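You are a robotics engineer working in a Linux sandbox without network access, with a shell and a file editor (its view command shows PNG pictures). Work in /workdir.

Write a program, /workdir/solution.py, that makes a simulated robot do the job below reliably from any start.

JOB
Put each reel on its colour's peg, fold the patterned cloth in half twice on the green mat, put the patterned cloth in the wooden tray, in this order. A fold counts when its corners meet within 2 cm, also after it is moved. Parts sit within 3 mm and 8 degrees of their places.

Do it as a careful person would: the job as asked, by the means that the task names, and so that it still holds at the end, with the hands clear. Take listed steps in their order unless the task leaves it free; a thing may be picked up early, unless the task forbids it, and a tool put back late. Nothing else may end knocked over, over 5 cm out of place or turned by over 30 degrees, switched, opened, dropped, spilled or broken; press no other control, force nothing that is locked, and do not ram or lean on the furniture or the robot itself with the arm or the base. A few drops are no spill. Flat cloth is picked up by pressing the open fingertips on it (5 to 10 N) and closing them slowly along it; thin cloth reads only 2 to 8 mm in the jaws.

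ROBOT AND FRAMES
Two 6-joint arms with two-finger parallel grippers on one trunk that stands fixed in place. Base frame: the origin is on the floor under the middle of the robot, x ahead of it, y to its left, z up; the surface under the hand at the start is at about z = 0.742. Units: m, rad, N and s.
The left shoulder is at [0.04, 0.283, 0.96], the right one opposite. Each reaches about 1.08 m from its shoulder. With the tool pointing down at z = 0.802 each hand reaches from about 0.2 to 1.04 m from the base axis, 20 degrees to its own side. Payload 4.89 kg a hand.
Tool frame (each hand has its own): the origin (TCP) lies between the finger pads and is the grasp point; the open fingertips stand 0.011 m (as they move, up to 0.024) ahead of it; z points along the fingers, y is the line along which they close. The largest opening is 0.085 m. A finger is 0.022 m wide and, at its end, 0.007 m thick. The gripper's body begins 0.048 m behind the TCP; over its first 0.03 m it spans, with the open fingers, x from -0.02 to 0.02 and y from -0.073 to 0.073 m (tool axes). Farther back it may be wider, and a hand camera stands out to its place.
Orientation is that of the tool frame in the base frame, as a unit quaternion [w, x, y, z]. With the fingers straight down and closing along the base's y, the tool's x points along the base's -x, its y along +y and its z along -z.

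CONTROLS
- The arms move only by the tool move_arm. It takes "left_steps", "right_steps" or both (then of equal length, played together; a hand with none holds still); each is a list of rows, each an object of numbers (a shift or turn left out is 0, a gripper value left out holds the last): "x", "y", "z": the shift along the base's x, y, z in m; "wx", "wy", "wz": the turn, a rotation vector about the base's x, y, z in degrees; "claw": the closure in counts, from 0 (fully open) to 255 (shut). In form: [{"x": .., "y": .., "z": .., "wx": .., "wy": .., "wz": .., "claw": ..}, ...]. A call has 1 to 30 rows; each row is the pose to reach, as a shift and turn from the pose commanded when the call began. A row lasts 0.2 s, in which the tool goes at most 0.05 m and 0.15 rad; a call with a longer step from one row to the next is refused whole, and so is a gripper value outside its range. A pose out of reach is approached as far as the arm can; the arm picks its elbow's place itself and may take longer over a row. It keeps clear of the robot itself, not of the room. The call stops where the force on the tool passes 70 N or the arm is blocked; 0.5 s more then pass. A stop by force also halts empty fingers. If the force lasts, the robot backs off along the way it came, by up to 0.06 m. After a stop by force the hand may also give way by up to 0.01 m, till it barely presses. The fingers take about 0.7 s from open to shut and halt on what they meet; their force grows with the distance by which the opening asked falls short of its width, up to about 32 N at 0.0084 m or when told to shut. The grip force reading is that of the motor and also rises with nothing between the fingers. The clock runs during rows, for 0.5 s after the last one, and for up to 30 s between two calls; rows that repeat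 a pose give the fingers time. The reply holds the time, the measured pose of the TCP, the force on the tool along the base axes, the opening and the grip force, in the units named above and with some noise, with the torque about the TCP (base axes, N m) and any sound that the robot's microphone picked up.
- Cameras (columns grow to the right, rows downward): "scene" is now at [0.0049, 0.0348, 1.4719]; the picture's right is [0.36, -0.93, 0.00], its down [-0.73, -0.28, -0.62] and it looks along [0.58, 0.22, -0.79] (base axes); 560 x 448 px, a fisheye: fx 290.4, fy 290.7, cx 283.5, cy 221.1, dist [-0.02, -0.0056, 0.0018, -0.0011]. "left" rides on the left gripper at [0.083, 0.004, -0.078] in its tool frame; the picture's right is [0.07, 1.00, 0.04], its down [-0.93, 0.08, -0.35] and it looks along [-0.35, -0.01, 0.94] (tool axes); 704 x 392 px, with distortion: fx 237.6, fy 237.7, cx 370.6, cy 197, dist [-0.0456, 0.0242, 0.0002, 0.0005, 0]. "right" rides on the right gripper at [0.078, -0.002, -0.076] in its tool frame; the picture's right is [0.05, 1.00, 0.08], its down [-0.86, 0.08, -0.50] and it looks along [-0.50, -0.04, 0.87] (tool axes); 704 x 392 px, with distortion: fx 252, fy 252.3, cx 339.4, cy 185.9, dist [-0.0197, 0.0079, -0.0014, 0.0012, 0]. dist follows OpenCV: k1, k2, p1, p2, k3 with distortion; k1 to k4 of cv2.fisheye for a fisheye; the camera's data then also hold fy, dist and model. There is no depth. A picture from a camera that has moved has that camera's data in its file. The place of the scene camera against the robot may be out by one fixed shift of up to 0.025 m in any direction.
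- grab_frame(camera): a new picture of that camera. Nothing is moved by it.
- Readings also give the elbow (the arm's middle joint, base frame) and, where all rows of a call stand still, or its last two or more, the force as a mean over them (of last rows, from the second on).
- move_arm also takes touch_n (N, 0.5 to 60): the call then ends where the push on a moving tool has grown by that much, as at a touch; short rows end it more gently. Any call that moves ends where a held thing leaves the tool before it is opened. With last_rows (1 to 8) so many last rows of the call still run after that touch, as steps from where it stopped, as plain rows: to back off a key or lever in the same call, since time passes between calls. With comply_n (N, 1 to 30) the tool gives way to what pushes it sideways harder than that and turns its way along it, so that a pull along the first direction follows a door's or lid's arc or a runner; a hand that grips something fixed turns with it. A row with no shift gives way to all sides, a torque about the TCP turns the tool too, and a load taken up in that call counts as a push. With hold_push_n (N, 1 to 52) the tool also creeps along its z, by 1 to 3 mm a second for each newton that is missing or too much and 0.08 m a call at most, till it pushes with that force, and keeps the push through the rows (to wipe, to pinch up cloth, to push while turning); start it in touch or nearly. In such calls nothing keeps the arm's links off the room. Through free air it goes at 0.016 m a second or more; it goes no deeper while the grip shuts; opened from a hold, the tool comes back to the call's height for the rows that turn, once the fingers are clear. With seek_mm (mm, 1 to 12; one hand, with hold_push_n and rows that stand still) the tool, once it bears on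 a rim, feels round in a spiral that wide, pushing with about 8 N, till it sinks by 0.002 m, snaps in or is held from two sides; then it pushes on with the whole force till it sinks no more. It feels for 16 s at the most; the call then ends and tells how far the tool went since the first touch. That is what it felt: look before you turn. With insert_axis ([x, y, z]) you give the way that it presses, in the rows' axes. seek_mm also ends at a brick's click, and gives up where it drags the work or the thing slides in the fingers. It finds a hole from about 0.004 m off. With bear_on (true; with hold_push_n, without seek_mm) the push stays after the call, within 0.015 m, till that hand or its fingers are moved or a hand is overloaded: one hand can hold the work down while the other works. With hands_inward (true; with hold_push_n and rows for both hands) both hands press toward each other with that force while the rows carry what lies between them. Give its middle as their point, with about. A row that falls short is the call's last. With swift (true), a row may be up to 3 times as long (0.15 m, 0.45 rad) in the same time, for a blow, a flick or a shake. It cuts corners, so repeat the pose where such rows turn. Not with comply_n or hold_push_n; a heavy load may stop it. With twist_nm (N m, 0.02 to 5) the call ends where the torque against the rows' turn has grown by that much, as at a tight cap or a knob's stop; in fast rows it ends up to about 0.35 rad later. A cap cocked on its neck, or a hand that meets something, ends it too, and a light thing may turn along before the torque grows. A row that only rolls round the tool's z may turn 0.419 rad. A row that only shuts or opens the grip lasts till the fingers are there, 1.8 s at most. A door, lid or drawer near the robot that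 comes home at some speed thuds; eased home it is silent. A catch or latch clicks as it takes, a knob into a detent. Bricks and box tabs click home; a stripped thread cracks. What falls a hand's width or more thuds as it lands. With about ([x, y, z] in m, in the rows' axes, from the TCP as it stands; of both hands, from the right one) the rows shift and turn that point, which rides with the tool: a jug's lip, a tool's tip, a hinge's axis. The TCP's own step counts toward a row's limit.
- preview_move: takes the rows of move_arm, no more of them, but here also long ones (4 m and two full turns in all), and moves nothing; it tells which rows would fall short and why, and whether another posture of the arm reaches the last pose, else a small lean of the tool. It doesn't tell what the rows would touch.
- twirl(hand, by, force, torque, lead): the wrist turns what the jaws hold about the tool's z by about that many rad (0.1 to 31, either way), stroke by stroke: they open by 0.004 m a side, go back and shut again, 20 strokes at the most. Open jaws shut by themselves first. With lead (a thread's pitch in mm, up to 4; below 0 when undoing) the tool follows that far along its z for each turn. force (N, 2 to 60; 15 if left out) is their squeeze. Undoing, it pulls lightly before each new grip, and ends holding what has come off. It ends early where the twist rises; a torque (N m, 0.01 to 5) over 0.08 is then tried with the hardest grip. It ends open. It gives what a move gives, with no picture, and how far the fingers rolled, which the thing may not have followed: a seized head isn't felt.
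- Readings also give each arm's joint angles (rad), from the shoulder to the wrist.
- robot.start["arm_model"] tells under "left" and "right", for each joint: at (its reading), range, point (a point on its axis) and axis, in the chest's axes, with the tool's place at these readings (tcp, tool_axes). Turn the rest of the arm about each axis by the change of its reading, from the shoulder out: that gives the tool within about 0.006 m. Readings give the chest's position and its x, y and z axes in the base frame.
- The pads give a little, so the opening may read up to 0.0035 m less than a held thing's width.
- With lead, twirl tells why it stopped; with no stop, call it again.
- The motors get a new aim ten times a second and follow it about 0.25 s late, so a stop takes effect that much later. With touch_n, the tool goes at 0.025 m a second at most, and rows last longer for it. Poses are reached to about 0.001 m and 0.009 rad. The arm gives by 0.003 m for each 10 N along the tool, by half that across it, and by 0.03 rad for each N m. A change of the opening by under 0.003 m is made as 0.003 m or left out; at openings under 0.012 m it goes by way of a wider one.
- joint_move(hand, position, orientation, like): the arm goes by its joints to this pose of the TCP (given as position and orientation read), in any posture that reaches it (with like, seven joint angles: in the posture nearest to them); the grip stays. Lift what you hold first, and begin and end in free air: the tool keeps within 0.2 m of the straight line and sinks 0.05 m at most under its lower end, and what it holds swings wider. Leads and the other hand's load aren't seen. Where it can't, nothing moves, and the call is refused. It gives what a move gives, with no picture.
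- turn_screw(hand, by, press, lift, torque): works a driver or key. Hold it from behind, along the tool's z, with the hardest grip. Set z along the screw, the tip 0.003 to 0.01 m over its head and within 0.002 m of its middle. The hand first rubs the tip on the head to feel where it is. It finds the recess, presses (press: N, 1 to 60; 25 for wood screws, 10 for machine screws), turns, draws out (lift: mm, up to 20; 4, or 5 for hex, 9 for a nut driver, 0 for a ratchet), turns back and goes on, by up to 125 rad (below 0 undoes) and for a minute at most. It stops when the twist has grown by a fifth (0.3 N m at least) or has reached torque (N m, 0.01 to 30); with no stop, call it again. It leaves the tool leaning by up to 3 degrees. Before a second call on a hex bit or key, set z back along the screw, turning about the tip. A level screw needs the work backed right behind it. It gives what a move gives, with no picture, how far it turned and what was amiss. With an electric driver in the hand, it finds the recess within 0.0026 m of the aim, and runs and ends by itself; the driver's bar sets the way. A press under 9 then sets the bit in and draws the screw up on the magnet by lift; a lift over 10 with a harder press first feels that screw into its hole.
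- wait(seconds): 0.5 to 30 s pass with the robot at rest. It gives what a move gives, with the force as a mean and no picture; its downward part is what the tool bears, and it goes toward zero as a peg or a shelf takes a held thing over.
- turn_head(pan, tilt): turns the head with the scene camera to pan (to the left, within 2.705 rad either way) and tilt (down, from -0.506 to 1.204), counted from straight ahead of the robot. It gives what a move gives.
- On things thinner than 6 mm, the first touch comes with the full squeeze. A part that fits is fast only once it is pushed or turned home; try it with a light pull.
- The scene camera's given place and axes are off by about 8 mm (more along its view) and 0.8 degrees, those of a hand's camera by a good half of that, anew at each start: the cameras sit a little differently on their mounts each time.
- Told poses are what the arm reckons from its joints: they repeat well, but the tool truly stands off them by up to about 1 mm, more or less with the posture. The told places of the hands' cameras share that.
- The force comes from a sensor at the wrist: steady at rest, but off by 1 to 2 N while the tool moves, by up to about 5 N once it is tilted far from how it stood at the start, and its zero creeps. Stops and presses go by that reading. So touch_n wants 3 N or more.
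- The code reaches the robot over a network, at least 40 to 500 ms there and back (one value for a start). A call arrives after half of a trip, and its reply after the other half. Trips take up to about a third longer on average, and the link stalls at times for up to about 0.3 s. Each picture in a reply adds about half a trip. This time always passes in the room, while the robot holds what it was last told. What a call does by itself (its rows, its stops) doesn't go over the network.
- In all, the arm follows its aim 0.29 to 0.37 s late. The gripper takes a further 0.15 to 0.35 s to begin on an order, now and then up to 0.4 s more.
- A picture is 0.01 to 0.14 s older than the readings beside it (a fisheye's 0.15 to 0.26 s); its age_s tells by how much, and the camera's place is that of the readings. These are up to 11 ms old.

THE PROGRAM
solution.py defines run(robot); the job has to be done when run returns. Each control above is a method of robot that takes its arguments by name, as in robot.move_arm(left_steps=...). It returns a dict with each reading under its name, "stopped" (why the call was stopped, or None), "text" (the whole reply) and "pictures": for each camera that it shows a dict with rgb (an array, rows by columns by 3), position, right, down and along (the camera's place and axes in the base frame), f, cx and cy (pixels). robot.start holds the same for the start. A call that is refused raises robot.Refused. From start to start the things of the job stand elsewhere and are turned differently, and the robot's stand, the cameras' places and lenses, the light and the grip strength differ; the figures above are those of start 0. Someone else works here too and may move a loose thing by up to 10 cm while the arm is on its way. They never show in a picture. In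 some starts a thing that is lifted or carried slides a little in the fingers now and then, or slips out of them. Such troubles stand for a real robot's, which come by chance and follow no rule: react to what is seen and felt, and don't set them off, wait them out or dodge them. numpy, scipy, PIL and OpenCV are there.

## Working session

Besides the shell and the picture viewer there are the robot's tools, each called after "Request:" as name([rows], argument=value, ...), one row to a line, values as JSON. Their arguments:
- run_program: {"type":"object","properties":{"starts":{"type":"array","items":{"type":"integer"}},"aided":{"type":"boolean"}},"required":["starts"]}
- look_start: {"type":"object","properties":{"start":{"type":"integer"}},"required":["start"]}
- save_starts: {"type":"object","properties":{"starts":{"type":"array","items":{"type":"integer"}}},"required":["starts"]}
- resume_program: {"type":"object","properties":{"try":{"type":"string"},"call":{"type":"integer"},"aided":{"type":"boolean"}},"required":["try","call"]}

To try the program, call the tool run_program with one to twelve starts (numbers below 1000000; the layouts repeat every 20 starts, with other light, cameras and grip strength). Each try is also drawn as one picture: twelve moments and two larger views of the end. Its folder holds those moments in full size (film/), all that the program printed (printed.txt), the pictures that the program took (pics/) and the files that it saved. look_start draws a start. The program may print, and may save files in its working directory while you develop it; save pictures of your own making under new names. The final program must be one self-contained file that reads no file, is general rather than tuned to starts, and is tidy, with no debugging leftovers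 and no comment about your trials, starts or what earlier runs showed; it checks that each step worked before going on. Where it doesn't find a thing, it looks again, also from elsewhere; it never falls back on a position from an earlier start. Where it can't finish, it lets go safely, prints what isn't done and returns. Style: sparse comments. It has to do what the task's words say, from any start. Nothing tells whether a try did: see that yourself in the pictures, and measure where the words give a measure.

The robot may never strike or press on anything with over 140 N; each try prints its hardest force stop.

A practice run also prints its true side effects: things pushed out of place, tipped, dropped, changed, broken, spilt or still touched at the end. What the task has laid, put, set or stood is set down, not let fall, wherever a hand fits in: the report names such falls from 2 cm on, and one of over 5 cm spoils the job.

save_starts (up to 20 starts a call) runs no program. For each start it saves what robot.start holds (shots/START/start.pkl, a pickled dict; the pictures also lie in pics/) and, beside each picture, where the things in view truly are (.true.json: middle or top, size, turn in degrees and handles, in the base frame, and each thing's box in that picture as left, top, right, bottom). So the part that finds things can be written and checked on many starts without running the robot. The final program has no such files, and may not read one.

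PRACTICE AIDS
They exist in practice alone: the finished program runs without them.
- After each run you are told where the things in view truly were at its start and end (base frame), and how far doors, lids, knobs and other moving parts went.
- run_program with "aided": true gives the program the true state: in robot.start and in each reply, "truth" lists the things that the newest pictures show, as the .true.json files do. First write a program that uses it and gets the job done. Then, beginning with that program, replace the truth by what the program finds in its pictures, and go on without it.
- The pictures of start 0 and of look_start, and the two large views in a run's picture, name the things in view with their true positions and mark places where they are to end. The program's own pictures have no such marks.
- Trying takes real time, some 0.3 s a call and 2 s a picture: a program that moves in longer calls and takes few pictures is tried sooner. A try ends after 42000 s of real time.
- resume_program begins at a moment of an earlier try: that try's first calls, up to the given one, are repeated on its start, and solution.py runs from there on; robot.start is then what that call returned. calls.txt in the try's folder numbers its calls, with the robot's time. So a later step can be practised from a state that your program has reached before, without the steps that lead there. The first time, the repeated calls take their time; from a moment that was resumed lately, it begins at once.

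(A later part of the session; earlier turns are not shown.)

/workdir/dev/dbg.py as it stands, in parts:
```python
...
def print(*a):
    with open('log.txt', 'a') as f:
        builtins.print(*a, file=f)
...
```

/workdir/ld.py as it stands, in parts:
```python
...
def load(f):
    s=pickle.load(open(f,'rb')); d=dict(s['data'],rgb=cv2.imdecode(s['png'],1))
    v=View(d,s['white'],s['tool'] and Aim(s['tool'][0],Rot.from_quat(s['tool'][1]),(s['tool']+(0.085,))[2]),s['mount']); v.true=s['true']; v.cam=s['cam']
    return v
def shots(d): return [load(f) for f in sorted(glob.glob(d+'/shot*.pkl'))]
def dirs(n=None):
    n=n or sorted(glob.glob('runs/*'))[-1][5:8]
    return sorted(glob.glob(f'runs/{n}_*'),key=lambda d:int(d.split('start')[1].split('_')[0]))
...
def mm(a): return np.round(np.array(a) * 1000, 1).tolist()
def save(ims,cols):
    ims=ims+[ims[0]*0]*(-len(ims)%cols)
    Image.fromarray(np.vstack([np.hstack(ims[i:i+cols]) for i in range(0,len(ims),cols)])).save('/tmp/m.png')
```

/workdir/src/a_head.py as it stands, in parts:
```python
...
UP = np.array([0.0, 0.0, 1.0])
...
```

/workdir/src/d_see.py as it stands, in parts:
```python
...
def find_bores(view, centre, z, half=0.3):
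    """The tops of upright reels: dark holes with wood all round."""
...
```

```bash
cd /workdir && cat src/e_job.py
```

```text
class Job:
    def __init__(self, robot):
        self.robot = robot
        self.arms = Arms(robot)
        self.table = self.mat_top = ROUGH_TABLE
        self.mat = self.tray = self.reel_area = self.cloth_size = self.cloth_views = None
        self.reels, self.pegs = {}, {}

    @property
    def high(self):
        return self.table + 0.3

    def park(self, hand):
        spot = at(self.mat.centre + (-0.1, 0.36 * SIDE[hand]), self.high + 0.03)
        self.arms.travel({hand: self.arms.reachable(hand, Aim(spot, down(), OPEN))}, self.high)

    def look_from(self, hand, spot, height, rot, clear=0.0):
        aim = self.arms.reachable(hand, Aim(at(spot, self.table + height), rot))
        self.arms.travel({hand: aim}, max(clear, aim.pos[2]))
        return self.arms.look(hand)

    def get_bearings(self):
        self.scan_table()
        heights = []
        for hand in HANDS:
            heights.append(self.calibrate(hand))
            self.park(hand)
        self.mat_top = np.mean(heights) - 0.001
        self.table = self.mat_top - 0.002

    def scan_table(self):
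        """Rough places of the mat, the tray and the reels, from the head."""
        grid = Grid((0.75, 0.0), 0.7, 0.004)
        for head in (None, (0.0, 0.9), (-0.5, 0.9), (0.5, 0.9), (0.0, 0.6)):
            if head:
                self.arms.travel({hand: Aim(np.array([0.5, 0.6 * SIDE[hand], self.high + 0.1])) for hand in HANDS},
                                 self.high + 0.1)
                self.robot.turn_head(pan=head[0], tilt=head[1])
            image = self.arms.look('scene').sample(grid.points(self.table + 0.01))[0]
            self.mat = find_mat(image, grid)
            self.tray = self.mat and find_tray(image, grid, self.mat)
            if not self.tray:
                continue
            free = (outside(self.mat, grid.xy) > 0.01) & (outside(self.tray, grid.xy) > 0.01)
            together = np.min([blurred(mask & free, grid, 0.06) for mask in colour_masks(image).values()], axis=0)
            if together.max() > 0.005:
                self.reel_area = grid.xy.reshape(-1, 2)[together.argmax()]
                return
        raise Trouble('the mat, the cloth, the tray or the reels are not in sight')

    def calibrate(self, hand):
        """Fits the hand's camera to views of the cloth's pattern and gives the cloth's height."""
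        side = SIDE[hand]
        poses = ((down(), 0.3), (down(1.3 * side), 0.17), (down(0, 25), 0.2),
                 (down(-0.6 * side, 20, -1.3 * side), 0.2), (down(-1.57 * side), 0.22))
        for nearer in (0.05, 0.0, 0.1):
            spot = self.mat.centre - (nearer, 0)
            views = [self.look_from(hand, spot, height, rot) for rot, height in poses]
            fit = fit_mount(views, self.mat.centre)
            if fit is not None:
                self.arms.mount[hand] = fit[:6]
                return fit[6]
        raise Trouble(f'the {hand} camera gives no steady view of the cloth')

    # Reels

    def place_reels(self):
        for _ in range(8):
            loose = self.survey_reels()
            if not loose:
                return
            colour = max(loose, key=lambda name: self.roomiest(name, self.reels[name])[0])
            try:
                self.place_reel(colour)
            except Retry:
                pass
            self.arms.go('right', at(self.arms.aim['right'].pos, self.table + 0.12))
            self.arms.go('right', opening=OPEN)
        raise Trouble('a reel does not go on its peg')

    def survey_reels(self):
        """Finds all reels and pegs, and gives the colours of the reels that are not seated yet."""
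        self.reels, self.pegs = {}, {}
        seated, seat = set(), self.table + SEAT_HEIGHT
        for offset in ((0.05, 0), (0, 0.1), (0, -0.1), (0.15, 0), (0.27, 0), (0.1, 0.25)):
            spot = self.reel_area + offset
            views = [self.look_from('right', spot + (0, y), 0.24, down()) for y in (0.11, -0.11)]
            for view in views:
                self.pegs.update(find_discs(view, spot, seat))
            for colour, top in find_reels(views, spot, self.table).items():
                self.reels[colour] = top
                if top[2] > seat + 0.033 and any(on_own_disc(view, colour, at(top, seat)) for view in views):
                    self.pegs[colour] = at(top, seat)
                    seated.add(colour)
            if len(self.reels) == len(self.pegs) == len(HUES):
                return [colour for colour in HUES if colour not in seated]
        raise Trouble('a reel or its peg is not in sight')

    def roomiest(self, colour, spot):
        """The room beside the fingers at a reel's place, and the turn of the hand that gives the most."""
        others = [p[:2] for name, p in self.reels.items() if name != colour]
        others += [p[:2] for p in self.pegs.values() if apart(p, spot) > 0.02]
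        fingers = np.array(list(product((-0.011, 0, 0.011), (-0.04, -0.03, -0.022, 0.022, 0.03, 0.04))))
        options = []
        for yaw in np.radians(np.arange(-90, 91, 6)):
            points = spot[:2] + fingers @ box_axes(yaw)
            room = np.linalg.norm(points[:, None] - others, axis=-1).min() - REEL_RADIUS
            options.append((min(room, outside(self.tray, points).min(), 0.02) - 0.002 * abs(yaw), yaw))
        return max(options)

    def close_look(self, spot, yaw, find):
        """Hovers beside a spot until the thing found there is seen from nearly straight above."""
        for _ in range(3):
            view = self.look_from('right', spot + heading(yaw) * 0.045, 0.11, down(yaw))
            found = min(find(view), key=lambda point: apart(point, spot), default=None)
            if found is None or apart(found, spot) < 0.008:
                return found
            spot = found
        return None

    def place_reel(self, colour):
        arms, known = self.arms, self.reels[colour]
        yaw = self.roomiest(colour, known)[1]
        arms.travel({'right': Aim(at(known, self.table + 0.11), down(yaw), 0.046)}, self.table + 0.11)
        top = self.close_look(known, yaw, lambda view: find_bores(view, known, known[2], 0.025))
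        if top is None:
            return
        grasp = top - UP * 0.008
        arms.go('right', top + UP * 0.035)
        if arms.go('right', grasp, touch_n=5):
            return
        arms.go('right', opening=0.033, rows=2)
        arms.go('right', opening=0.0, rows=3)
        if arms.pose('right').opening < 0.018:
            return
        arms.go('right', at(grasp, self.table + 0.11), rows=4)
        peg, peg_yaw = self.pegs[colour], self.roomiest(colour, self.pegs[colour])[1]
        peg = self.close_look(peg, peg_yaw, lambda view: [
            spot for name, spot in find_discs(view, peg, peg[2], 0.05).items() if name == colour])
        if peg is None or not self.thread_on(peg + UP * (grasp[2] - self.table)):
            arms.travel({'right': Aim(grasp + UP * 0.02, down(yaw))}, self.table + 0.11)
            arms.go('right', grasp - UP * 0.003, touch_n=4)
        arms.go('right', opening=0.042, rows=3)

    def thread_on(self, home):
        """Lowers the held reel over a peg and tells whether it went down."""
        arms = self.arms
        arms.go('right', at(home, arms.aim['right'].pos[2]), rows=3)
        arms.go('right', home + UP * 0.045, rows=2)
        arms.go('right', home - UP * 0.004, touch_n=4)
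        if arms.pose('right').pos[2] > home[2] + 0.018:
            arms.go('right', rows=2, hold_push_n=8, seek_mm=6)
        return arms.pose('right').pos[2] < home[2] + 0.018

    def survey_tray(self):
        for _ in range(2):
            centre = self.tray.centre
            views = [self.look_from('right', centre + (x, 0), 0.3, down(0, lean)) for x, lean in ((-0.05, 0), (0.05, 15))]
            grid = Grid(centre, 0.35, 0.002)
            image = mosaic(views, grid, self.table + RIM_HEIGHT)
            tray = find_tray(image, grid, self.mat)
            if tray:
                self.tray = tray
                return image, grid
            self.scan_table()
        raise Trouble('the tray is not in sight')

    # Cloth

    def survey_cloth(self):
        """The outline of the cloth on the mat, seen by both hands."""
        arms, centre = self.arms, self.mat.centre
        for spread in (0.13, 0.17, 0.1):
            aims = {hand: Aim(at(centre + (0, spread * side), self.high), down(-side * np.pi / 2), OPEN)
                    for hand, side in SIDE.items()}
            for hand, aim in aims.items():
                while arms.overreach(hand, aim)[0] > 0:
                    aim.pos[0] -= 0.01
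            arms.travel(aims, self.high)
            grid = Grid(centre, 0.36, 0.0015)
            self.cloth_views = [arms.look(hand) for hand in HANDS]
            image = mosaic(self.cloth_views, grid, self.mat_top + 0.003)
            outline = find_outline(image, grid)
            if outline:
                self.mat = find_mat(image, grid) or self.mat
                return outline
        raise Trouble('the cloth is not in sight')

    def likeness(self, hand, spot):
        """How well the cloth under a hand agrees with the last survey."""
        grid, z = Grid(spot, 0.14, 0.002), self.mat_top + 0.003
        pair = [mosaic(views, grid, z) for views in ([self.arms.look(hand)], self.cloth_views)]
        both = ndimage.binary_erosion(pair[0].any(-1) & pair[1].any(-1), iterations=4)
        return np.corrcoef([blurred(excess(image, 'r', 'g'), grid, 0.005)[both] for image in pair])[0, 1]

    def touch_down(self, grips, opening, check=True):
        """Sets the open fingertips on the grips' spots."""
        def above(hand, height):
            spot, rot, _ = grips[hand]
            return Aim(spot + UP * height - rot.apply(UP * tip_length(opening)), rot, opening)
        self.arms.move(*[({hand: above(hand, height) for hand in grips}, 2) for height in (0.08, 0.03)])
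        hand = next(iter(grips))
        if check and self.likeness(hand, grips[hand].pos) < 0.3:
            raise Retry('the cloth has been moved')
        for hand in grips:
            if not self.arms.go(hand, above(hand, -0.015).pos, touch_n=3):
                raise Retry('the fingers do not meet the cloth')
        return {hand: above(hand, 0).pos for hand in grips}

    def gather(self, grips, strokes, check=True):
        """Presses the fingertips on the cloth and draws it into a ridge, in strokes from wide to narrow."""
        arms = self.arms
        places = self.touch_down(grips, strokes[0][0], check)
        for k, (wide, narrow) in enumerate(strokes):
            if k:
                arms.move(({hand: Aim(arms.aim[hand].pos - UP * 0.002, opening=wide) for hand in grips}, 1))
            steps = np.linspace(wide, narrow, int(np.ceil((wide - narrow) / 0.0135)) + 1)[1:]
            openings = [None] * 4 + list(steps) + [0] * (0 if narrow else 4)
            arms.move(*[(dict.fromkeys(grips, Aim(opening=opening)), 1) for opening in openings], hold_push_n=6)
            if narrow:
                raised = {hand: Aim(at(places[hand], arms.pose(hand).pos[2] + 0.006), grips[hand].rot) for hand in grips}
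                arms.move((raised, 2), (dict.fromkeys(grips, Aim(opening=0.04)), 1))

    def sweep(self, grips, yaw, *stations):
        """Leads the fingertips through stations: way ahead of the spots, height, lean, rows, opening."""
        self.arms.move(*[({hand: station(grip, yaw, ahead, height, lean, *opening) for hand, grip in grips.items()}, rows)
                         for ahead, height, lean, rows, *opening in stations])

    def check_hold(self, hands):
        if min(self.arms.pose(hand).opening for hand in hands) < 0.0007:
            raise Retry('the fingers do not hold the cloth')

    def slide(self, spot, yaw, *goals):
        """Presses the left hand on the cloth and slides it through goals: place, turn and rows."""
        arms = self.arms
        self.park('right')
        self.touch_down({'left': Aim(at(spot, self.mat_top), down(yaw - np.pi / 2))}, OPEN)
        z = arms.aim['left'].pos[2]
        legs = [({'left': arms.reachable('left', Aim(at(place, z), down(yaw - np.pi / 2 + turn)))}, rows)
                for place, turn, rows in goals]
        arms.move(({'left': Aim()}, 2), *legs, hold_push_n=4)
        arms.go('left', arms.aim['left'].pos + UP * 0.05, rows=2)

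    def crease_grips(self, cloth, insets, ahead=(0.0, 0.0), tilt=0.0):
        """Left and right grips on the cloth's middle line, with the cameras outward."""
        grips = {}
        for (hand, side), inset, forward in zip(SIDE.items(), insets, ahead):
            spot = cloth.middle[hand] + np.array([forward, -side * inset]) @ box_axes(cloth.yaw)
            rot = down(cloth.yaw - side * np.pi / 2, tilt, cloth.yaw - side * np.pi / 2)
            grips[hand] = Aim(at(spot, self.mat_top), rot)
        return grips

    def hang_and_lay(self, grips, yaw, hang, centre, height):
        """Lifts the cloth by its middle line so that the halves hang together, and trails it down."""
        self.check_hold(grips)
        self.sweep(grips, yaw, (0, 0.025, 0, 3))
        self.check_hold(grips)
        self.sweep(grips, yaw, (0, hang + 0.05, 15, 6))
        shift = at(centre, self.mat_top) - heading(yaw) * 0.08 - np.mean([grip.pos for grip in grips.values()], axis=0)
        for (hand, grip), extreme in product(grips.items(), ((0.29, hang + 0.05, 35), (-0.035, 0.05, 45))):
            shift -= self.arms.overreach(hand, station(Aim(grip.pos + shift, grip.rot), yaw, *extreme))
        ends = {hand: Aim(grip.pos + shift, grip.rot) for hand, grip in grips.items()}
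        self.sweep(ends, yaw, (0.29, hang + 0.05, 35, 8))
        self.sweep(ends, yaw, (0.27, hang + 0.035, 35, 1), (0.15, hang - 0.015, 30, 5),
                   (0.09, hang - 0.06, 35, 3), (0, height, 45, 6))
        self.sweep(ends, yaw, (0, height + 0.004, 45, 3, 0.016), (-0.035, height + 0.04, 45, 3), (0, 0.1, 20, 4))

    def fold_first(self):
        for _ in range(3):
            cloth = self.survey_cloth()
            self.cloth_size = self.cloth_size or max(cloth.length, cloth.width)
            grips = self.crease_grips(cloth, (0.032, 0.032), (0.001, 0.001))
            beyond = sum(self.arms.overreach(hand, station(grip, cloth.yaw, 0, 0, 0))[:2] for hand, grip in grips.items())
            if np.linalg.norm(beyond) < 0.003:
                break
            way = -beyond / np.linalg.norm(beyond)
            self.slide(cloth.centre + way * 0.1, cloth.yaw, (cloth.centre + way * 0.105 - beyond, 0, 8))
        if not cloth.measures(self.cloth_size, self.cloth_size, 0.13):
            raise Trouble('the cloth does not lie open')
        self.gather(grips, [(0.036, 0.012), (0.04, 0)])
        self.hang_and_lay(grips, cloth.yaw, cloth.length / 2 - 0.032, self.mat.centre, 0.012)

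    def turn_half(self):
        """Turns the halved cloth lengthwise, with its open side on the left."""
        cloth = self.survey_cloth()
        if not cloth.measures(self.cloth_size / 2, self.cloth_size, 0.02):
            raise Trouble('the first fold is not even')
        goal, turn = self.mat.centre.copy(), np.pi / 2 + self.mat.yaw - cloth.yaw
        while self.arms.overreach('right', Aim(at(goal, self.table), down())).any() and apart(goal, self.mat.centre) < 0.1:
            goal -= (0.003, 0.01)
        self.slide(cloth.centre, cloth.yaw, (self.mat.centre, turn, 17), (goal, turn, 8))

    def fold_second(self):
        cloth = self.survey_cloth()
        if not cloth.measures(self.cloth_size, self.cloth_size / 2, 0.13):
            raise Trouble('the halved cloth does not lie lengthwise')
        # Both layers rise together only near the first crease, so the ridge is begun there.
        self.gather({'right': self.crease_grips(cloth, (0, 0.045))['right']}, [(0.036, 0.012), (0.04, 0.012)])
        if self.var[0]:
            self.gather({'right': self.crease_grips(cloth, (0, self.var[0]))['right']}, [(0.045, 0.012)], check=False)
        ridged = self.survey_cloth()
        grips = self.crease_grips(ridged, (0.025, 0.028), (0, 0.001), 4)
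        self.gather(grips, [(self.var[1], 0)])
        self.hang_and_lay(grips, ridged.yaw, (ridged.length - self.var[1]) / 2 + 0.002, cloth.centre, 0.014)

    def turn_quarter(self):
        """Turns the folded cloth so that its last crease faces the tray."""
        cloth = self.survey_cloth()
        if not cloth.measures(self.cloth_size / 2, self.cloth_size / 2, 0.03):
            raise Trouble('the second fold is not even')
        sideways = heading(self.tray.yaw)[:2]
        goal = self.mat.centre + sideways * np.clip((self.tray.centre - self.mat.centre) @ sideways, -0.08, 0.08)
        self.slide(cloth.centre, cloth.yaw, (goal, self.tray.yaw + np.pi / 2 - cloth.yaw, 20))

    def scoop(self, edge, yaw):
        """Slides the lower finger along the mat under the crease while the jaws shut."""
        grips = {'right': Aim(at(edge, self.mat_top), down(yaw - np.pi / 2, 12, yaw - np.pi / 2))}
        sin, cos = np.sin(np.radians(50)), np.cos(np.radians(50))

        def lower_tip_at(ahead, height, opening, rows):
            short = TIP - tip_length(opening)
            return (ahead + opening / 2 * cos + short * sin, height + (opening / 2 + 0.009) * sin - short * cos,
                    50, rows, opening)

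        self.sweep(grips, yaw, (-0.02, 0.2, 50, 1, 0.05), lower_tip_at(-0.02, 0.04, 0.05, 3))
        self.sweep(grips, yaw, lower_tip_at(-0.02, 0, 0.05, 4), lower_tip_at(0.021, 0, 0.05, 4),
                   lower_tip_at(0.029, 0, 0.03, 3), lower_tip_at(0.037, 0, 0.015, 3), lower_tip_at(0.045, 0, 0, 5))
        self.sweep(grips, yaw, (0.03, 0.03, 50, 3), (-0.02, 0.055, 50, 4))
        self.check_hold(grips)

    def trail_into_tray(self):
        """Draws the cloth by its crease over the rim, so that its corners stay together."""
        cloth = self.survey_cloth()
        self.park('left')
        self.survey_tray()
        self.scoop(cloth.middle['right'], cloth.yaw + np.pi / 2)
        tray = self.tray
        yaw, last = tray.yaw + np.pi / 2, 0.03 - cloth.width / 2
        end = {'right': Aim(at(tray.centre, self.table + 0.005), down(tray.yaw, 12, tray.yaw))}
        self.sweep(end, yaw, (tray.size[1] / 2 + 0.02, 0.055, 50, 8))
        self.arms.look('scene')
        self.sweep(end, yaw, (0, 0.05, 50, 10), (last, 0.045, 40, 8), (last, 0.016, 35, 5))
        self.sweep(end, yaw, (last, 0.022, 35, 3, 0.025), (last - 0.018, 0.04, 35, 3), (last - 0.045, 0.1, 35, 3))

    def check_tray(self):
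        image, grid = self.survey_tray()
        cloth = find_cloth(image, grid)
        if cloth is None or np.mean(outside(self.tray, grid.xy[cloth]) > 0) > 0.05:
            raise Trouble('the cloth does not lie within the tray')

    # Order of work

    def let_go(self):
        """Sets down whatever the hands hold and lifts them clear."""
        arms = self.arms
        for hand in HANDS:
            pose = arms.pose(hand)
            if pose.opening < 0.035:
                if pose.opening > 0.0007 and pose.pos[2] > self.table + 0.04:
                    arms.go(hand, at(pose.pos, self.table + 0.035), touch_n=4)
                arms.go(hand, opening=pose.opening + 0.014, rows=3)
        arms.move(({hand: arms.reachable(hand, Aim(at(aim.pos, max(aim.pos[2], self.table + 0.12)), aim.rot))
                    for hand, aim in arms.aim.items()}, 3))

    def attempt(self, step, tries=3):
        for remaining in reversed(range(tries)):
            try:
                return step()
            except Retry:
                if not remaining:
                    raise
                self.let_go()

    def work(self):
        stages = {'reels on their pegs': (self.get_bearings, self.survey_tray, self.place_reels),
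                  'first fold': (self.fold_first, self.turn_half),
                  'second fold': (self.fold_second, self.turn_quarter),
                  'cloth in the tray': (self.trail_into_tray, self.check_tray)}
        undone = list(stages)
        try:
            for name, steps in stages.items():
                for step in steps:
                    self.attempt(step)
                undone.remove(name)
        except (Trouble, self.robot.Refused) as trouble:
            print(f'Not done: {", ".join(undone)} ({trouble}).')
            with suppress(Trouble, self.robot.Refused):
                self.let_go()


def station(grip, yaw, ahead, height, lean, opening=None):
    """The aim that puts the shut fingertips ahead of and above a grip's spot, leaning along yaw."""
    rot = Rot.from_rotvec(heading(yaw - np.pi / 2) * np.radians(lean)) * grip.rot
    return Aim(grip.pos + heading(yaw) * ahead + UP * height - rot.apply(UP * TIP), rot, opening)


def run(robot):
    Job(robot).work()
```

```bash
cd /workdir && cat dev/dbg.py dev/trace.py dev/f4.py ed.py ld.py logs.sh t5.py; ls; ls tries 2>/dev/null | tail -20
```

```text
import builtins, pickle, time
def print(*a):
    with open('log.txt', 'a') as f:
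        builtins.print(*a, file=f)
TRUE = {}
def note(r):
    t = r.get('truth') or []
    if isinstance(t, dict): t = t.get('things', t)
    TRUE.update({x['name']: x for x in t})
def mm(a): return np.round(np.array(a) * 1000, 1).tolist()
SHOTS = []
class Spy:
    def __init__(s, robot):
        s.r = robot; note(robot.start)
    def __getattr__(s, k):
        f = getattr(s.r, k)
        if k not in ('move_arm', 'grab_frame', 'wait'): return f
        def g(**kw):
            r = f(**kw); note(r)
            if r['stopped'] and 'as much as was asked' not in r['stopped']: print('   STOP', r.get('t'), r['stopped'][:110])
            if 'out of reach' in r['text']: print('   REACH', [l[:260] for l in r['text'].split('\n') if 'out of reach' in l], r['left_joint angles'], r['right_joint angles'])
            return r
        return g
_look = Arms.look
def look(self, camera):
    v = _look(self, camera)
    SHOTS.append(dict(cam=camera, data={k: x for k, x in v.data.items() if k != 'rgb'}, white=self.white[camera], mount=self.mount.get(camera),
                      tool=v.tool and (v.tool.pos, v.tool.rot.as_quat(), v.tool.opening), true=dict(TRUE), png=cv2.imencode('.png', np.asarray(v.data['rgb'], np.uint8))[1]))
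    pickle.dump(SHOTS[-1], open('shot%03d.pkl' % len(SHOTS), 'wb'))
    return v
Arms.look = look

LAY = [[0.6133, 0.2043], [0.6976, 0.362], [0.6082, 0.0954], [0.5853, 0.188], [0.6611, 0.2605], [0.6413, 0.0881], [0.554, 0.0851], [0.5373, 0.1594], [0.5519, 0.0979], [0.6381, 0.1058], [0.5245, 0.197], [0.5601, 0.0233], [0.5527, 0.0938], [0.5989, 0.1041], [0.5558, 0.0738], [0.6462, 0.0249], [0.6768, 0.3335], [0.6024, 0.0502], [0.5235, 0.2016], [0.5595, 0.0319]]
def layout(robot):
    return int(np.argmin(np.linalg.norm(np.array(LAY) - robot.start['left_position'][:2], axis=1)))
def ints(a): return ','.join(str(int(round(x * 1000))) for x in a)
def gap():
    if not TRUE: return ''
    c = TRUE['patterned cloth']; C = np.array(c['own_corners']); m = 1000 * max(np.linalg.norm(p - q) for p in C for q in C)
    if m > 450: return 'flat'
    if m > 250: return 'f1 %s %s' % (ints((C[0] - C[3])[:2]), ints((C[1] - C[2])[:2]))
    top = 1000 * (c['top_z'] - TRUE['green mat']['top'][2])
    return '[%s] MAX %d top %d' % (' '.join(ints((C[k] - C[1])[:2 + (top > 100)]) for k in (0, 3, 2)), m, top)
def after(name, say):
    f = getattr(Job, name)
    def g(self, *a, **k):
        r = f(self, *a, **k)
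        try: print(name[-6:], say(self, r, *a))
        except KeyError as e: print(name, 'no', e)
        return r
    setattr(Job, name, g)
ops = lambda s: '%.1f/%.1f' % tuple(1000 * s.arms.pose(h).opening for h in HANDS)
after('thread_on', lambda s, r, home: '%s %s' % (r, ints(s.arms.pose('right').pos - home)))
after('survey_cloth', lambda s, r, *a: '%s %.2f %s' % (ints(np.linalg.norm(r.corners - np.roll(r.corners, 1, 0), axis=1)), r.filled, gap()))
after('gather', lambda s, r, *a: ops(s))
after('scoop', lambda s, r, *a: ops(s))
_sweep = Job.sweep
def sweep(self, grips, yaw, *st):
    _sweep(self, grips, yaw, *st)
    if 'MAX' in gap() and (st[-1][0] == 0.29 or st[-1][1] in (0.014, 0.016)): print('  at', ints(st[-1][:2]), gap())
Job.sweep = sweep
after('likeness', lambda s, r, *a: '%.2f' % r)
after('let_go', lambda s, r, *a: '')
after('survey_reels', lambda s, r, *a: ''.join(c[0] for c in r))
_thread = Job.thread_on
def thread_on(self, home):
    go = self.arms.go
    def spy(*a, **k):
        r = go(*a, **k)
        if 'touch_n' in k and self.arms.pose('right').pos[2] > home[2] + 0.003: print('t', ints(self.arms.pose('right').pos - home), self.arms.reading['right_wrist_force'])
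        return r
    self.arms.go = spy
    try: return _thread(self, home)
    finally: del self.arms.go
Job.thread_on = thread_on
Job.sweep = _sweep

def run(robot):
    job = Job(Spy(robot)); k = layout(robot) % 3
    job.var = [(0.11, 0.05), (0.11, 0.06), (0, 0.06)][k]; print('VAR', job.var)
    try:
        job.work(); print('END', gap())
    except Exception:
        import traceback; print([l.strip()[:90] for l in traceback.format_exc().split('\n') if l.strip()[:1] not in '~^F'][-5:])
import re
def sub(f,a,b):
    s=open(f).read(); assert s.count(a)==1,(f,a,s.count(a)); open(f,'w').write(s.replace(a,b))
def put(f,name,text):
    """replace the function or method `name` by text"""
    s=open(f).read(); m=re.search(r'^( *)def '+name+r'\(',s,re.M); ind=m.group(1)
    e=re.compile(r'\n\n+(?= {0,%d}\S)'%len(ind)).search(s,m.end())
    open(f,'w').write(s[:m.start()]+text.strip('\n')+(s[e.start():] if e else '\n\n'))
J='src/e_job.py'; S='src/d_see.py'; A='src/b_arms.py'; V='src/c_view.py'; Hd='src/a_head.py'
import pickle,glob,sys
exec(''.join(open(f).read() for f in sorted(glob.glob('src/*.py'))))
from PIL import Image
def load(f):
    s=pickle.load(open(f,'rb')); d=dict(s['data'],rgb=cv2.imdecode(s['png'],1))
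    v=View(d,s['white'],s['tool'] and Aim(s['tool'][0],Rot.from_quat(s['tool'][1]),(s['tool']+(0.085,))[2]),s['mount']); v.true=s['true']; v.cam=s['cam']
    return v
def shots(d): return [load(f) for f in sorted(glob.glob(d+'/shot*.pkl'))]
def dirs(n=None):
    n=n or sorted(glob.glob('runs/*'))[-1][5:8]
    return sorted(glob.glob(f'runs/{n}_*'),key=lambda d:int(d.split('start')[1].split('_')[0]))
def top(im): return np.ascontiguousarray(np.clip(im*210,0,255).astype(np.uint8).transpose(1,0,2)[::-1,::-1])
def mm(a): return np.round(np.array(a) * 1000, 1).tolist()
def save(ims,cols):
    ims=ims+[ims[0]*0]*(-len(ims)%cols)
    Image.fromarray(np.vstack([np.hstack(ims[i:i+cols]) for i in range(0,len(ims),cols)])).save('/tmp/m.png')
n=${2:-$(ls runs | tail -1 | cut -d_ -f1)}
for d in $(ls -dv runs/${n}_*); do echo -n "== ${d#runs/}: "; cat $d/log.txt | eval ${1:-cat} | tr '\n' '|' | sed -E 's/_cloth //g; s/gather 8[45][^|]*\|//g; s/keness/~/g; s/ead_on True/on/g; s/_reels/R/g; s/gather/g/g'; echo; done
from ld import *
rows=[[],[],[]]
D=[d for d in dirs(sys.argv[1]) if len(sys.argv)<3 or d.split('start')[1] in sys.argv[2:]]
for d in D:
    V=shots(d); P=[V[k:k+2] for k in range(10,len(V)-1) if (V[k].cam,V[k+1].cam)==('left','right')]
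    z=V[10].tool.pos[2]-0.3 if 0 else P[0][0].tool.pos[2]-0.3
    got=[np.zeros((200,200,3),np.uint8)]*3
    for p in P:
        c=(p[0].tool.pos+p[1].tool.pos)/2; g=Grid(c,0.36,0.0015); o=find_outline(mosaic(p,g,z+0.005),g)
        if o is None: continue
        if o.length>0.25 and o.width<0.25: got[0]=top(mosaic(p,Grid(o.centre,0.18,0.0018),z+0.005))
        elif max(o.length,o.width)<0.25 and not got[1].any(): got[1]=top(mosaic(p,Grid(o.centre,0.12,0.0012),z+0.005))
    v=V[-1]
    if v.tool:
        g=Grid(v.tool.pos,0.3,0.002); m=find_cloth(v.sample(g.points(z+0.01))[0],g)
        if m is not None: got[2]=top(v.sample(Grid(g.xy[m].mean(0),0.15,0.0015).points(z+0.01))[0])
    for r,i in zip(rows,got): r.append(cv2.resize(i,(200,200)))
    cv2.putText(rows[0][-1],d.split('start')[1],(2,14),0,0.5,(255,255,0))
save(sum(rows,[]),len(D))
__pycache__
crop.py
dev
ed.py
ld.py
logs.sh
mont.py
pics
runs
shots
show.py
side.py
solution.py
src
start0
t1.py
t2.py
t3.py
t4.py
t5.py
t6.py
```

```bash
cd /workdir && d=runs/024_start56; ls $d $d/film | head -80; cat $d/log.txt; cat $d/printed.txt | head -30; grep -n "" $d/calls.txt | sed -n '60,140p' | cut -c1-200
```

```text
runs/024_start56:
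calls.txt
film
film.png
log.txt
pics
printed.txt
shot001.pkl
shot002.pkl
shot003.pkl
shot004.pkl
shot005.pkl
shot006.pkl
shot007.pkl
shot008.pkl
shot009.pkl
shot010.pkl
shot011.pkl
shot012.pkl
shot013.pkl
shot014.pkl
shot015.pkl
shot016.pkl
shot017.pkl
shot018.pkl
shot019.pkl
shot020.pkl
shot021.pkl
shot022.pkl
shot023.pkl
shot024.pkl
shot025.pkl
shot026.pkl
shot027.pkl
shot028.pkl
shot029.pkl
shot030.pkl
shot031.pkl
shot032.pkl
shot033.pkl
shot034.pkl
shot035.pkl
shot036.pkl
shot037.pkl
shot038.pkl
shot039.pkl
solution.py

runs/024_start56/film:
00_0s.png
01_14s.png
02_33s.png
03_54s.png
04_74s.png
05_92s.png
06_110s.png
07_130s.png
08_156s.png
09_198s.png
10_237s.png
11_265s.png
VAR (0.11, 0.06)
_reels ryb
ead_on True 0,0,1
_reels ry
_reels ry
ead_on True 0,0,0
_reels r
   STOP 202.1 stopped in row 8 (right hand): the held thing left the tool; the commanded pose is now the measured one
Not done: reels on their pegs, first fold, second fold, cloth in the tray (a reel or its peg is not in sight).
let_go 
END flat
60:60 99.1 s move_arm
61:61 102.2 s move_arm
62:62 104.2 s move_arm
63:63 105.5 s move_arm
64:64 107.3 s move_arm
65:65 109.8 s move_arm
66:66 111.2 s wait
67:67 111.5 s grab_frame
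68:68 114.0 s move_arm
69:69 115.4 s wait
70:70 115.7 s grab_frame
71:71 118.7 s move_arm
72:72 120.3 s move_arm
73:73 121.7 s wait
74:74 122.0 s grab_frame
75:75 123.6 s move_arm
76:76 126.3 s move_arm
77:77 128.1 s move_arm
78:78 130.2 s move_arm
79:79 131.6 s move_arm
80:80 133.8 s move_arm
81:81 136.6 s move_arm
82:82 137.9 s wait
83:83 138.2 s grab_frame
84:84 140.7 s move_arm
85:85 142.1 s wait
86:86 142.4 s grab_frame
87:87 146.3 s move_arm
88:88 147.9 s move_arm
89:89 149.2 s wait
90:90 149.6 s grab_frame
91:91 151.1 s move_arm
92:92 153.8 s move_arm
93:93 155.5 s move_arm
94:94 157.7 s move_arm
95:95 159.5 s move_arm
96:96 161.7 s move_arm
97:97 163.0 s wait
98:98 163.4 s grab_frame
99:99 165.1 s move_arm
100:100 166.4 s move_arm
101:101 169.5 s move_arm
102:102 171.8 s move_arm
103:103 173.2 s move_arm
104:104 174.9 s move_arm
105:105 177.6 s move_arm
106:106 179.0 s wait
107:107 179.3 s grab_frame
108:108 181.9 s move_arm
109:109 183.2 s wait
110:110 183.6 s grab_frame
111:111 186.7 s move_arm
112:112 188.3 s move_arm
113:113 189.6 s wait
114:114 189.9 s grab_frame
115:115 191.5 s move_arm
116:116 194.2 s move_arm
117:117 195.9 s move_arm
118:118 198.1 s move_arm
119:119 199.9 s move_arm
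120:120 202.1 s move_arm
121:121 203.2 s move_arm
122:122 205.4 s move_arm
123:123 208.2 s move_arm
124:124 209.5 s wait
125:125 209.8 s grab_frame
126:126 212.4 s move_arm
127:127 213.8 s wait
128:128 214.1 s grab_frame
129:129 218.0 s move_arm
130:130 219.4 s wait
131:131 219.7 s grab_frame
132:132 222.3 s move_arm
133:133 223.6 s wait
134:134 224.0 s grab_frame
135:135 226.6 s move_arm
136:136 227.9 s wait
137:137 228.3 s grab_frame
138:138 230.8 s move_arm
139:139 232.2 s wait
140:140 232.6 s grab_frame
```

```bash
cd /workdir && cat > t7.py <<'E'
from ld import *
V=shots('runs/024_start56')
for k in (26,27,28,29,30): print(k,V[k].cam,V[k].tool.pos)
print({n:x for n,x in V[28].true.items() if 'reel' in n or 'peg' in n or 'holder' in n})
print(list(V[28].true))
ims=[np.asarray(V[k].data['rgb'],np.uint8) for k in (24,26,27,28)]
save(ims,2)
E
python3 t7.py
```

```text
26 right [ 0.7678 -0.2523  0.8486]
27 right [ 0.6436 -0.0623  0.9784]
28 right [ 0.6441 -0.2821  0.9787]
29 right [0.5937 0.0379 0.9783]
30 right [ 0.5937 -0.182   0.9781]
{'blue thread reel': {'name': 'blue thread reel', 'centre': [0.586, -0.108, 0.773], 'size': [0.029, 0.029, 0.044], 'yaw': -42.0, 'tilt': 0, 'foot_top_z': [0.751, 0.795]}, 'yellow thread reel': {'name': 'yellow thread reel', 'centre': [0.606, -0.165, 0.773], 'size': [0.029, 0.029, 0.044], 'yaw': -67.0, 'tilt': 0, 'foot_top_z': [0.751, 0.795]}, 'red thread reel': {'name': 'red thread reel', 'centre': [0.703, -0.264, 0.753], 'size': [0.029, 0.029, 0.044], 'yaw': 50.0, 'tilt': 90, 'foot_top_z': [0.738, 0.768]}, 'reel holder': {'name': 'reel holder', 'centre': [0.606, -0.164, 0.76], 'size': [0.176, 0.052, 0.044], 'yaw': -70.0, 'tilt': 0, 'foot_top_z': [0.739, 0.782]}}
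['blue thread reel', 'yellow thread reel', 'red thread reel', 'patterned cloth', 'green mat', 'order tray', 'reel holder', 'wooden tray', 'teal t-shirt', 'spray bottle']
```

View /tmp/m.png

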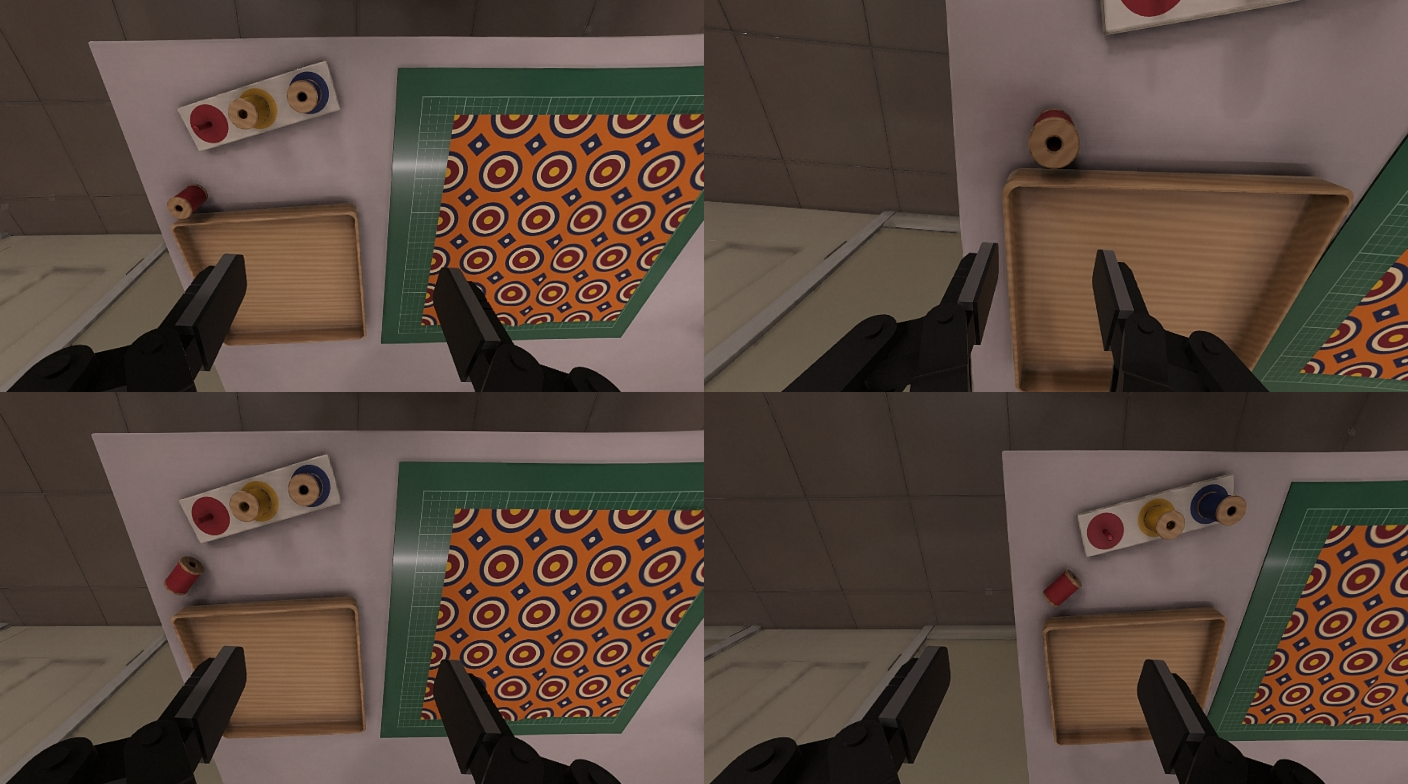

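```bash
cd /workdir && cat > t7.py <<'E'
from ld import *
ims=[]
for d in dirs('024'):
    out=[]
    for v in shots(d):
        if v.cam=='right' and 0.02<v.tool.opening<0.033:
            c=v.tool.pos+UP*0.008
            b=find_bores(v,c,c[2],0.025)
            out.append([mm(v.tool.rot.inv().apply(x-c))[:2] for x in b])
            ims.append(np.asarray(v.data['rgb'],np.uint8)[190:360,250:420].copy()); cv2.putText(ims[-1],d.split('start')[1],(2,14),0,0.5,(255,255,0))
    print(d,out,[l.strip() for l in open(d+'/log.txt') if l.startswith(('t ','ead_on'))])
save(ims,9)
E
python3 t7.py
python3 - <<'E'
import json,glob
for s in sorted(glob.glob('/workdir/shots/*'),key=lambda s:int(s.split('/')[-1]))[:20]:
    T={}
    for f in glob.glob(s+'/**/*.true.json',recursive=True):
        t=json.load(open(f)); t=t.get('things',t) if isinstance(t,dict) else t
        T.update({x['name']:x for x in t})
    tr=T['wooden tray']; c=tr.get('centre') or tr.get('top')
    near=[(n,[round((x.get('centre') or x.get('top'))[k]-c[k],2) for k in (0,1)]) for n,x in T.items() if n!='wooden tray' and 'thread' not in n and 'cloth' not in n and (x.get('centre') or x.get('top'))[1]-c[1]<0.25]
    print(s.split('/')[-1],c[:2],tr['size'][0],tr['yaw'],near)
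E
```

```text
runs/024_start41 [[], [], [], [], []] ['ead_on True 0,0,-1', 'ead_on True 0,0,-1', 'ead_on True 0,0,-1']
runs/024_start42 [[[1.5, 0.2], [1.5, 0.1], [1.5, 0.1]], [[0.9, -0.0], [0.8, -0.1]], [[0.7, 0.0]], [], []] ['ead_on True 0,0,0', 'ead_on True 0,0,0', 'ead_on True 1,0,0']
runs/024_start46 [[[1.3, -0.4]], [[-1.6, -0.4], [-1.6, -0.5]], [], [], []] ['ead_on True 0,0,0', 'ead_on True 0,0,0', 'ead_on True 0,0,0']
runs/024_start48 [[[-1.1, 0.7]], [[-4.5, 0.2]], [], [], []] ['t 0,0,30 [0.4, -0.5, -0.9]', 'ead_on True -6,1,0', 't 0,1,28 [0.1, -0.1, 0.8]', 'ead_on True 0,0,-2', 'ead_on True 0,0,0']
runs/024_start49 [[[0.4, 0.4]], [[1.3, 0.5]], [[1.1, 0.2]], [], []] ['ead_on True 0,0,0', 'ead_on True 0,0,1', 'ead_on True 1,0,0']
runs/024_start50 [[[0.5, 0.7]], [[0.0, 0.6], [-0.0, 0.6]], [[1.3, 0.5], [1.3, 0.5]], [], []] ['ead_on True 1,0,1', 'ead_on True -1,0,0', 'ead_on True 1,0,1']
runs/024_start52 [[[0.9, -0.2]], [[1.6, -0.2]], [[0.1, -0.1]], [], []] ['ead_on True -1,0,1', 'ead_on True 1,0,1', 'ead_on True 0,0,1']
runs/024_start54 [[[-0.2, 0.5]], [[-1.3, 0.5]], [[0.2, 0.6]], [], []] ['ead_on True 0,0,1', 't 0,0,30 [0.7, -0.3, -0.3]', 'ead_on True -4,0,1', 'ead_on True 0,0,1']
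runs/024_start55 [[[-0.4, 0.1]], [[-0.2, 0.2], [-0.1, 0.4]], [[-0.8, 0.1]], [], []] ['ead_on True 0,0,1', 'ead_on True 0,0,0', 'ead_on True 1,0,0']
runs/024_start56 [[[0.5, -0.1]], [[-0.4, 0.0]]] ['ead_on True 0,0,1', 'ead_on True 0,0,0']
runs/024_start57 [[[-0.1, 0.5]], [[1.0, 0.5]], [[2.1, 0.4]], [], []] ['ead_on True 0,0,1', 'ead_on True 0,0,0', 'ead_on True 0,0,0']
runs/024_start59 [[[-0.6, 0.6]], [[-0.9, 0.4]], [[-1.2, 0.4]], [], []] ['ead_on True 0,0,1', 'ead_on True 0,0,1', 'ead_on True 1,0,1']
0 [0.73, -0.232] 0.266 -92.0 [('order tray', [0.0, 0.0]), ('reel holder', [-0.28, 0.01])]
1 [0.765, -0.091] 0.268 -77.0 [('order tray', [0.0, 0.0]), ('reel holder', [-0.3, -0.02])]
2 [0.751, -0.361] 0.257 -94.0 [('order tray', [0.0, 0.0]), ('reel holder', [-0.26, 0.03])]
3 [0.861, -0.249] 0.254 -99.0 [('order tray', [0.0, 0.0]), ('reel holder', [-0.27, -0.02])]
4 [0.77, -0.222] 0.245 -100.0 [('order tray', [0.0, 0.0]), ('reel holder', [-0.29, 0.03])]
5 [0.868, -0.332] 0.241 -85.0 [('order tray', [0.0, 0.0]), ('reel holder', [-0.29, 0.04])]
6 [0.817, -0.251] 0.241 -95.0 [('order tray', [0.0, 0.0]), ('reel holder', [-0.26, 0.0])]
7 [0.805, -0.187] 0.266 -86.0 [('order tray', [0.0, 0.0]), ('reel holder', [-0.24, 0.01])]
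8 [0.793, -0.321] 0.265 -81.0 [('order tray', [0.0, 0.0]), ('reel holder', [-0.28, -0.01])]
9 [0.869, -0.354] 0.26 -91.0 [('order tray', [0.0, 0.0]), ('reel holder', [-0.3, 0.01])]Traceback (most recent call last):
  File "<stdin>", line 7, in <module>
KeyError: 'wooden tray'
```

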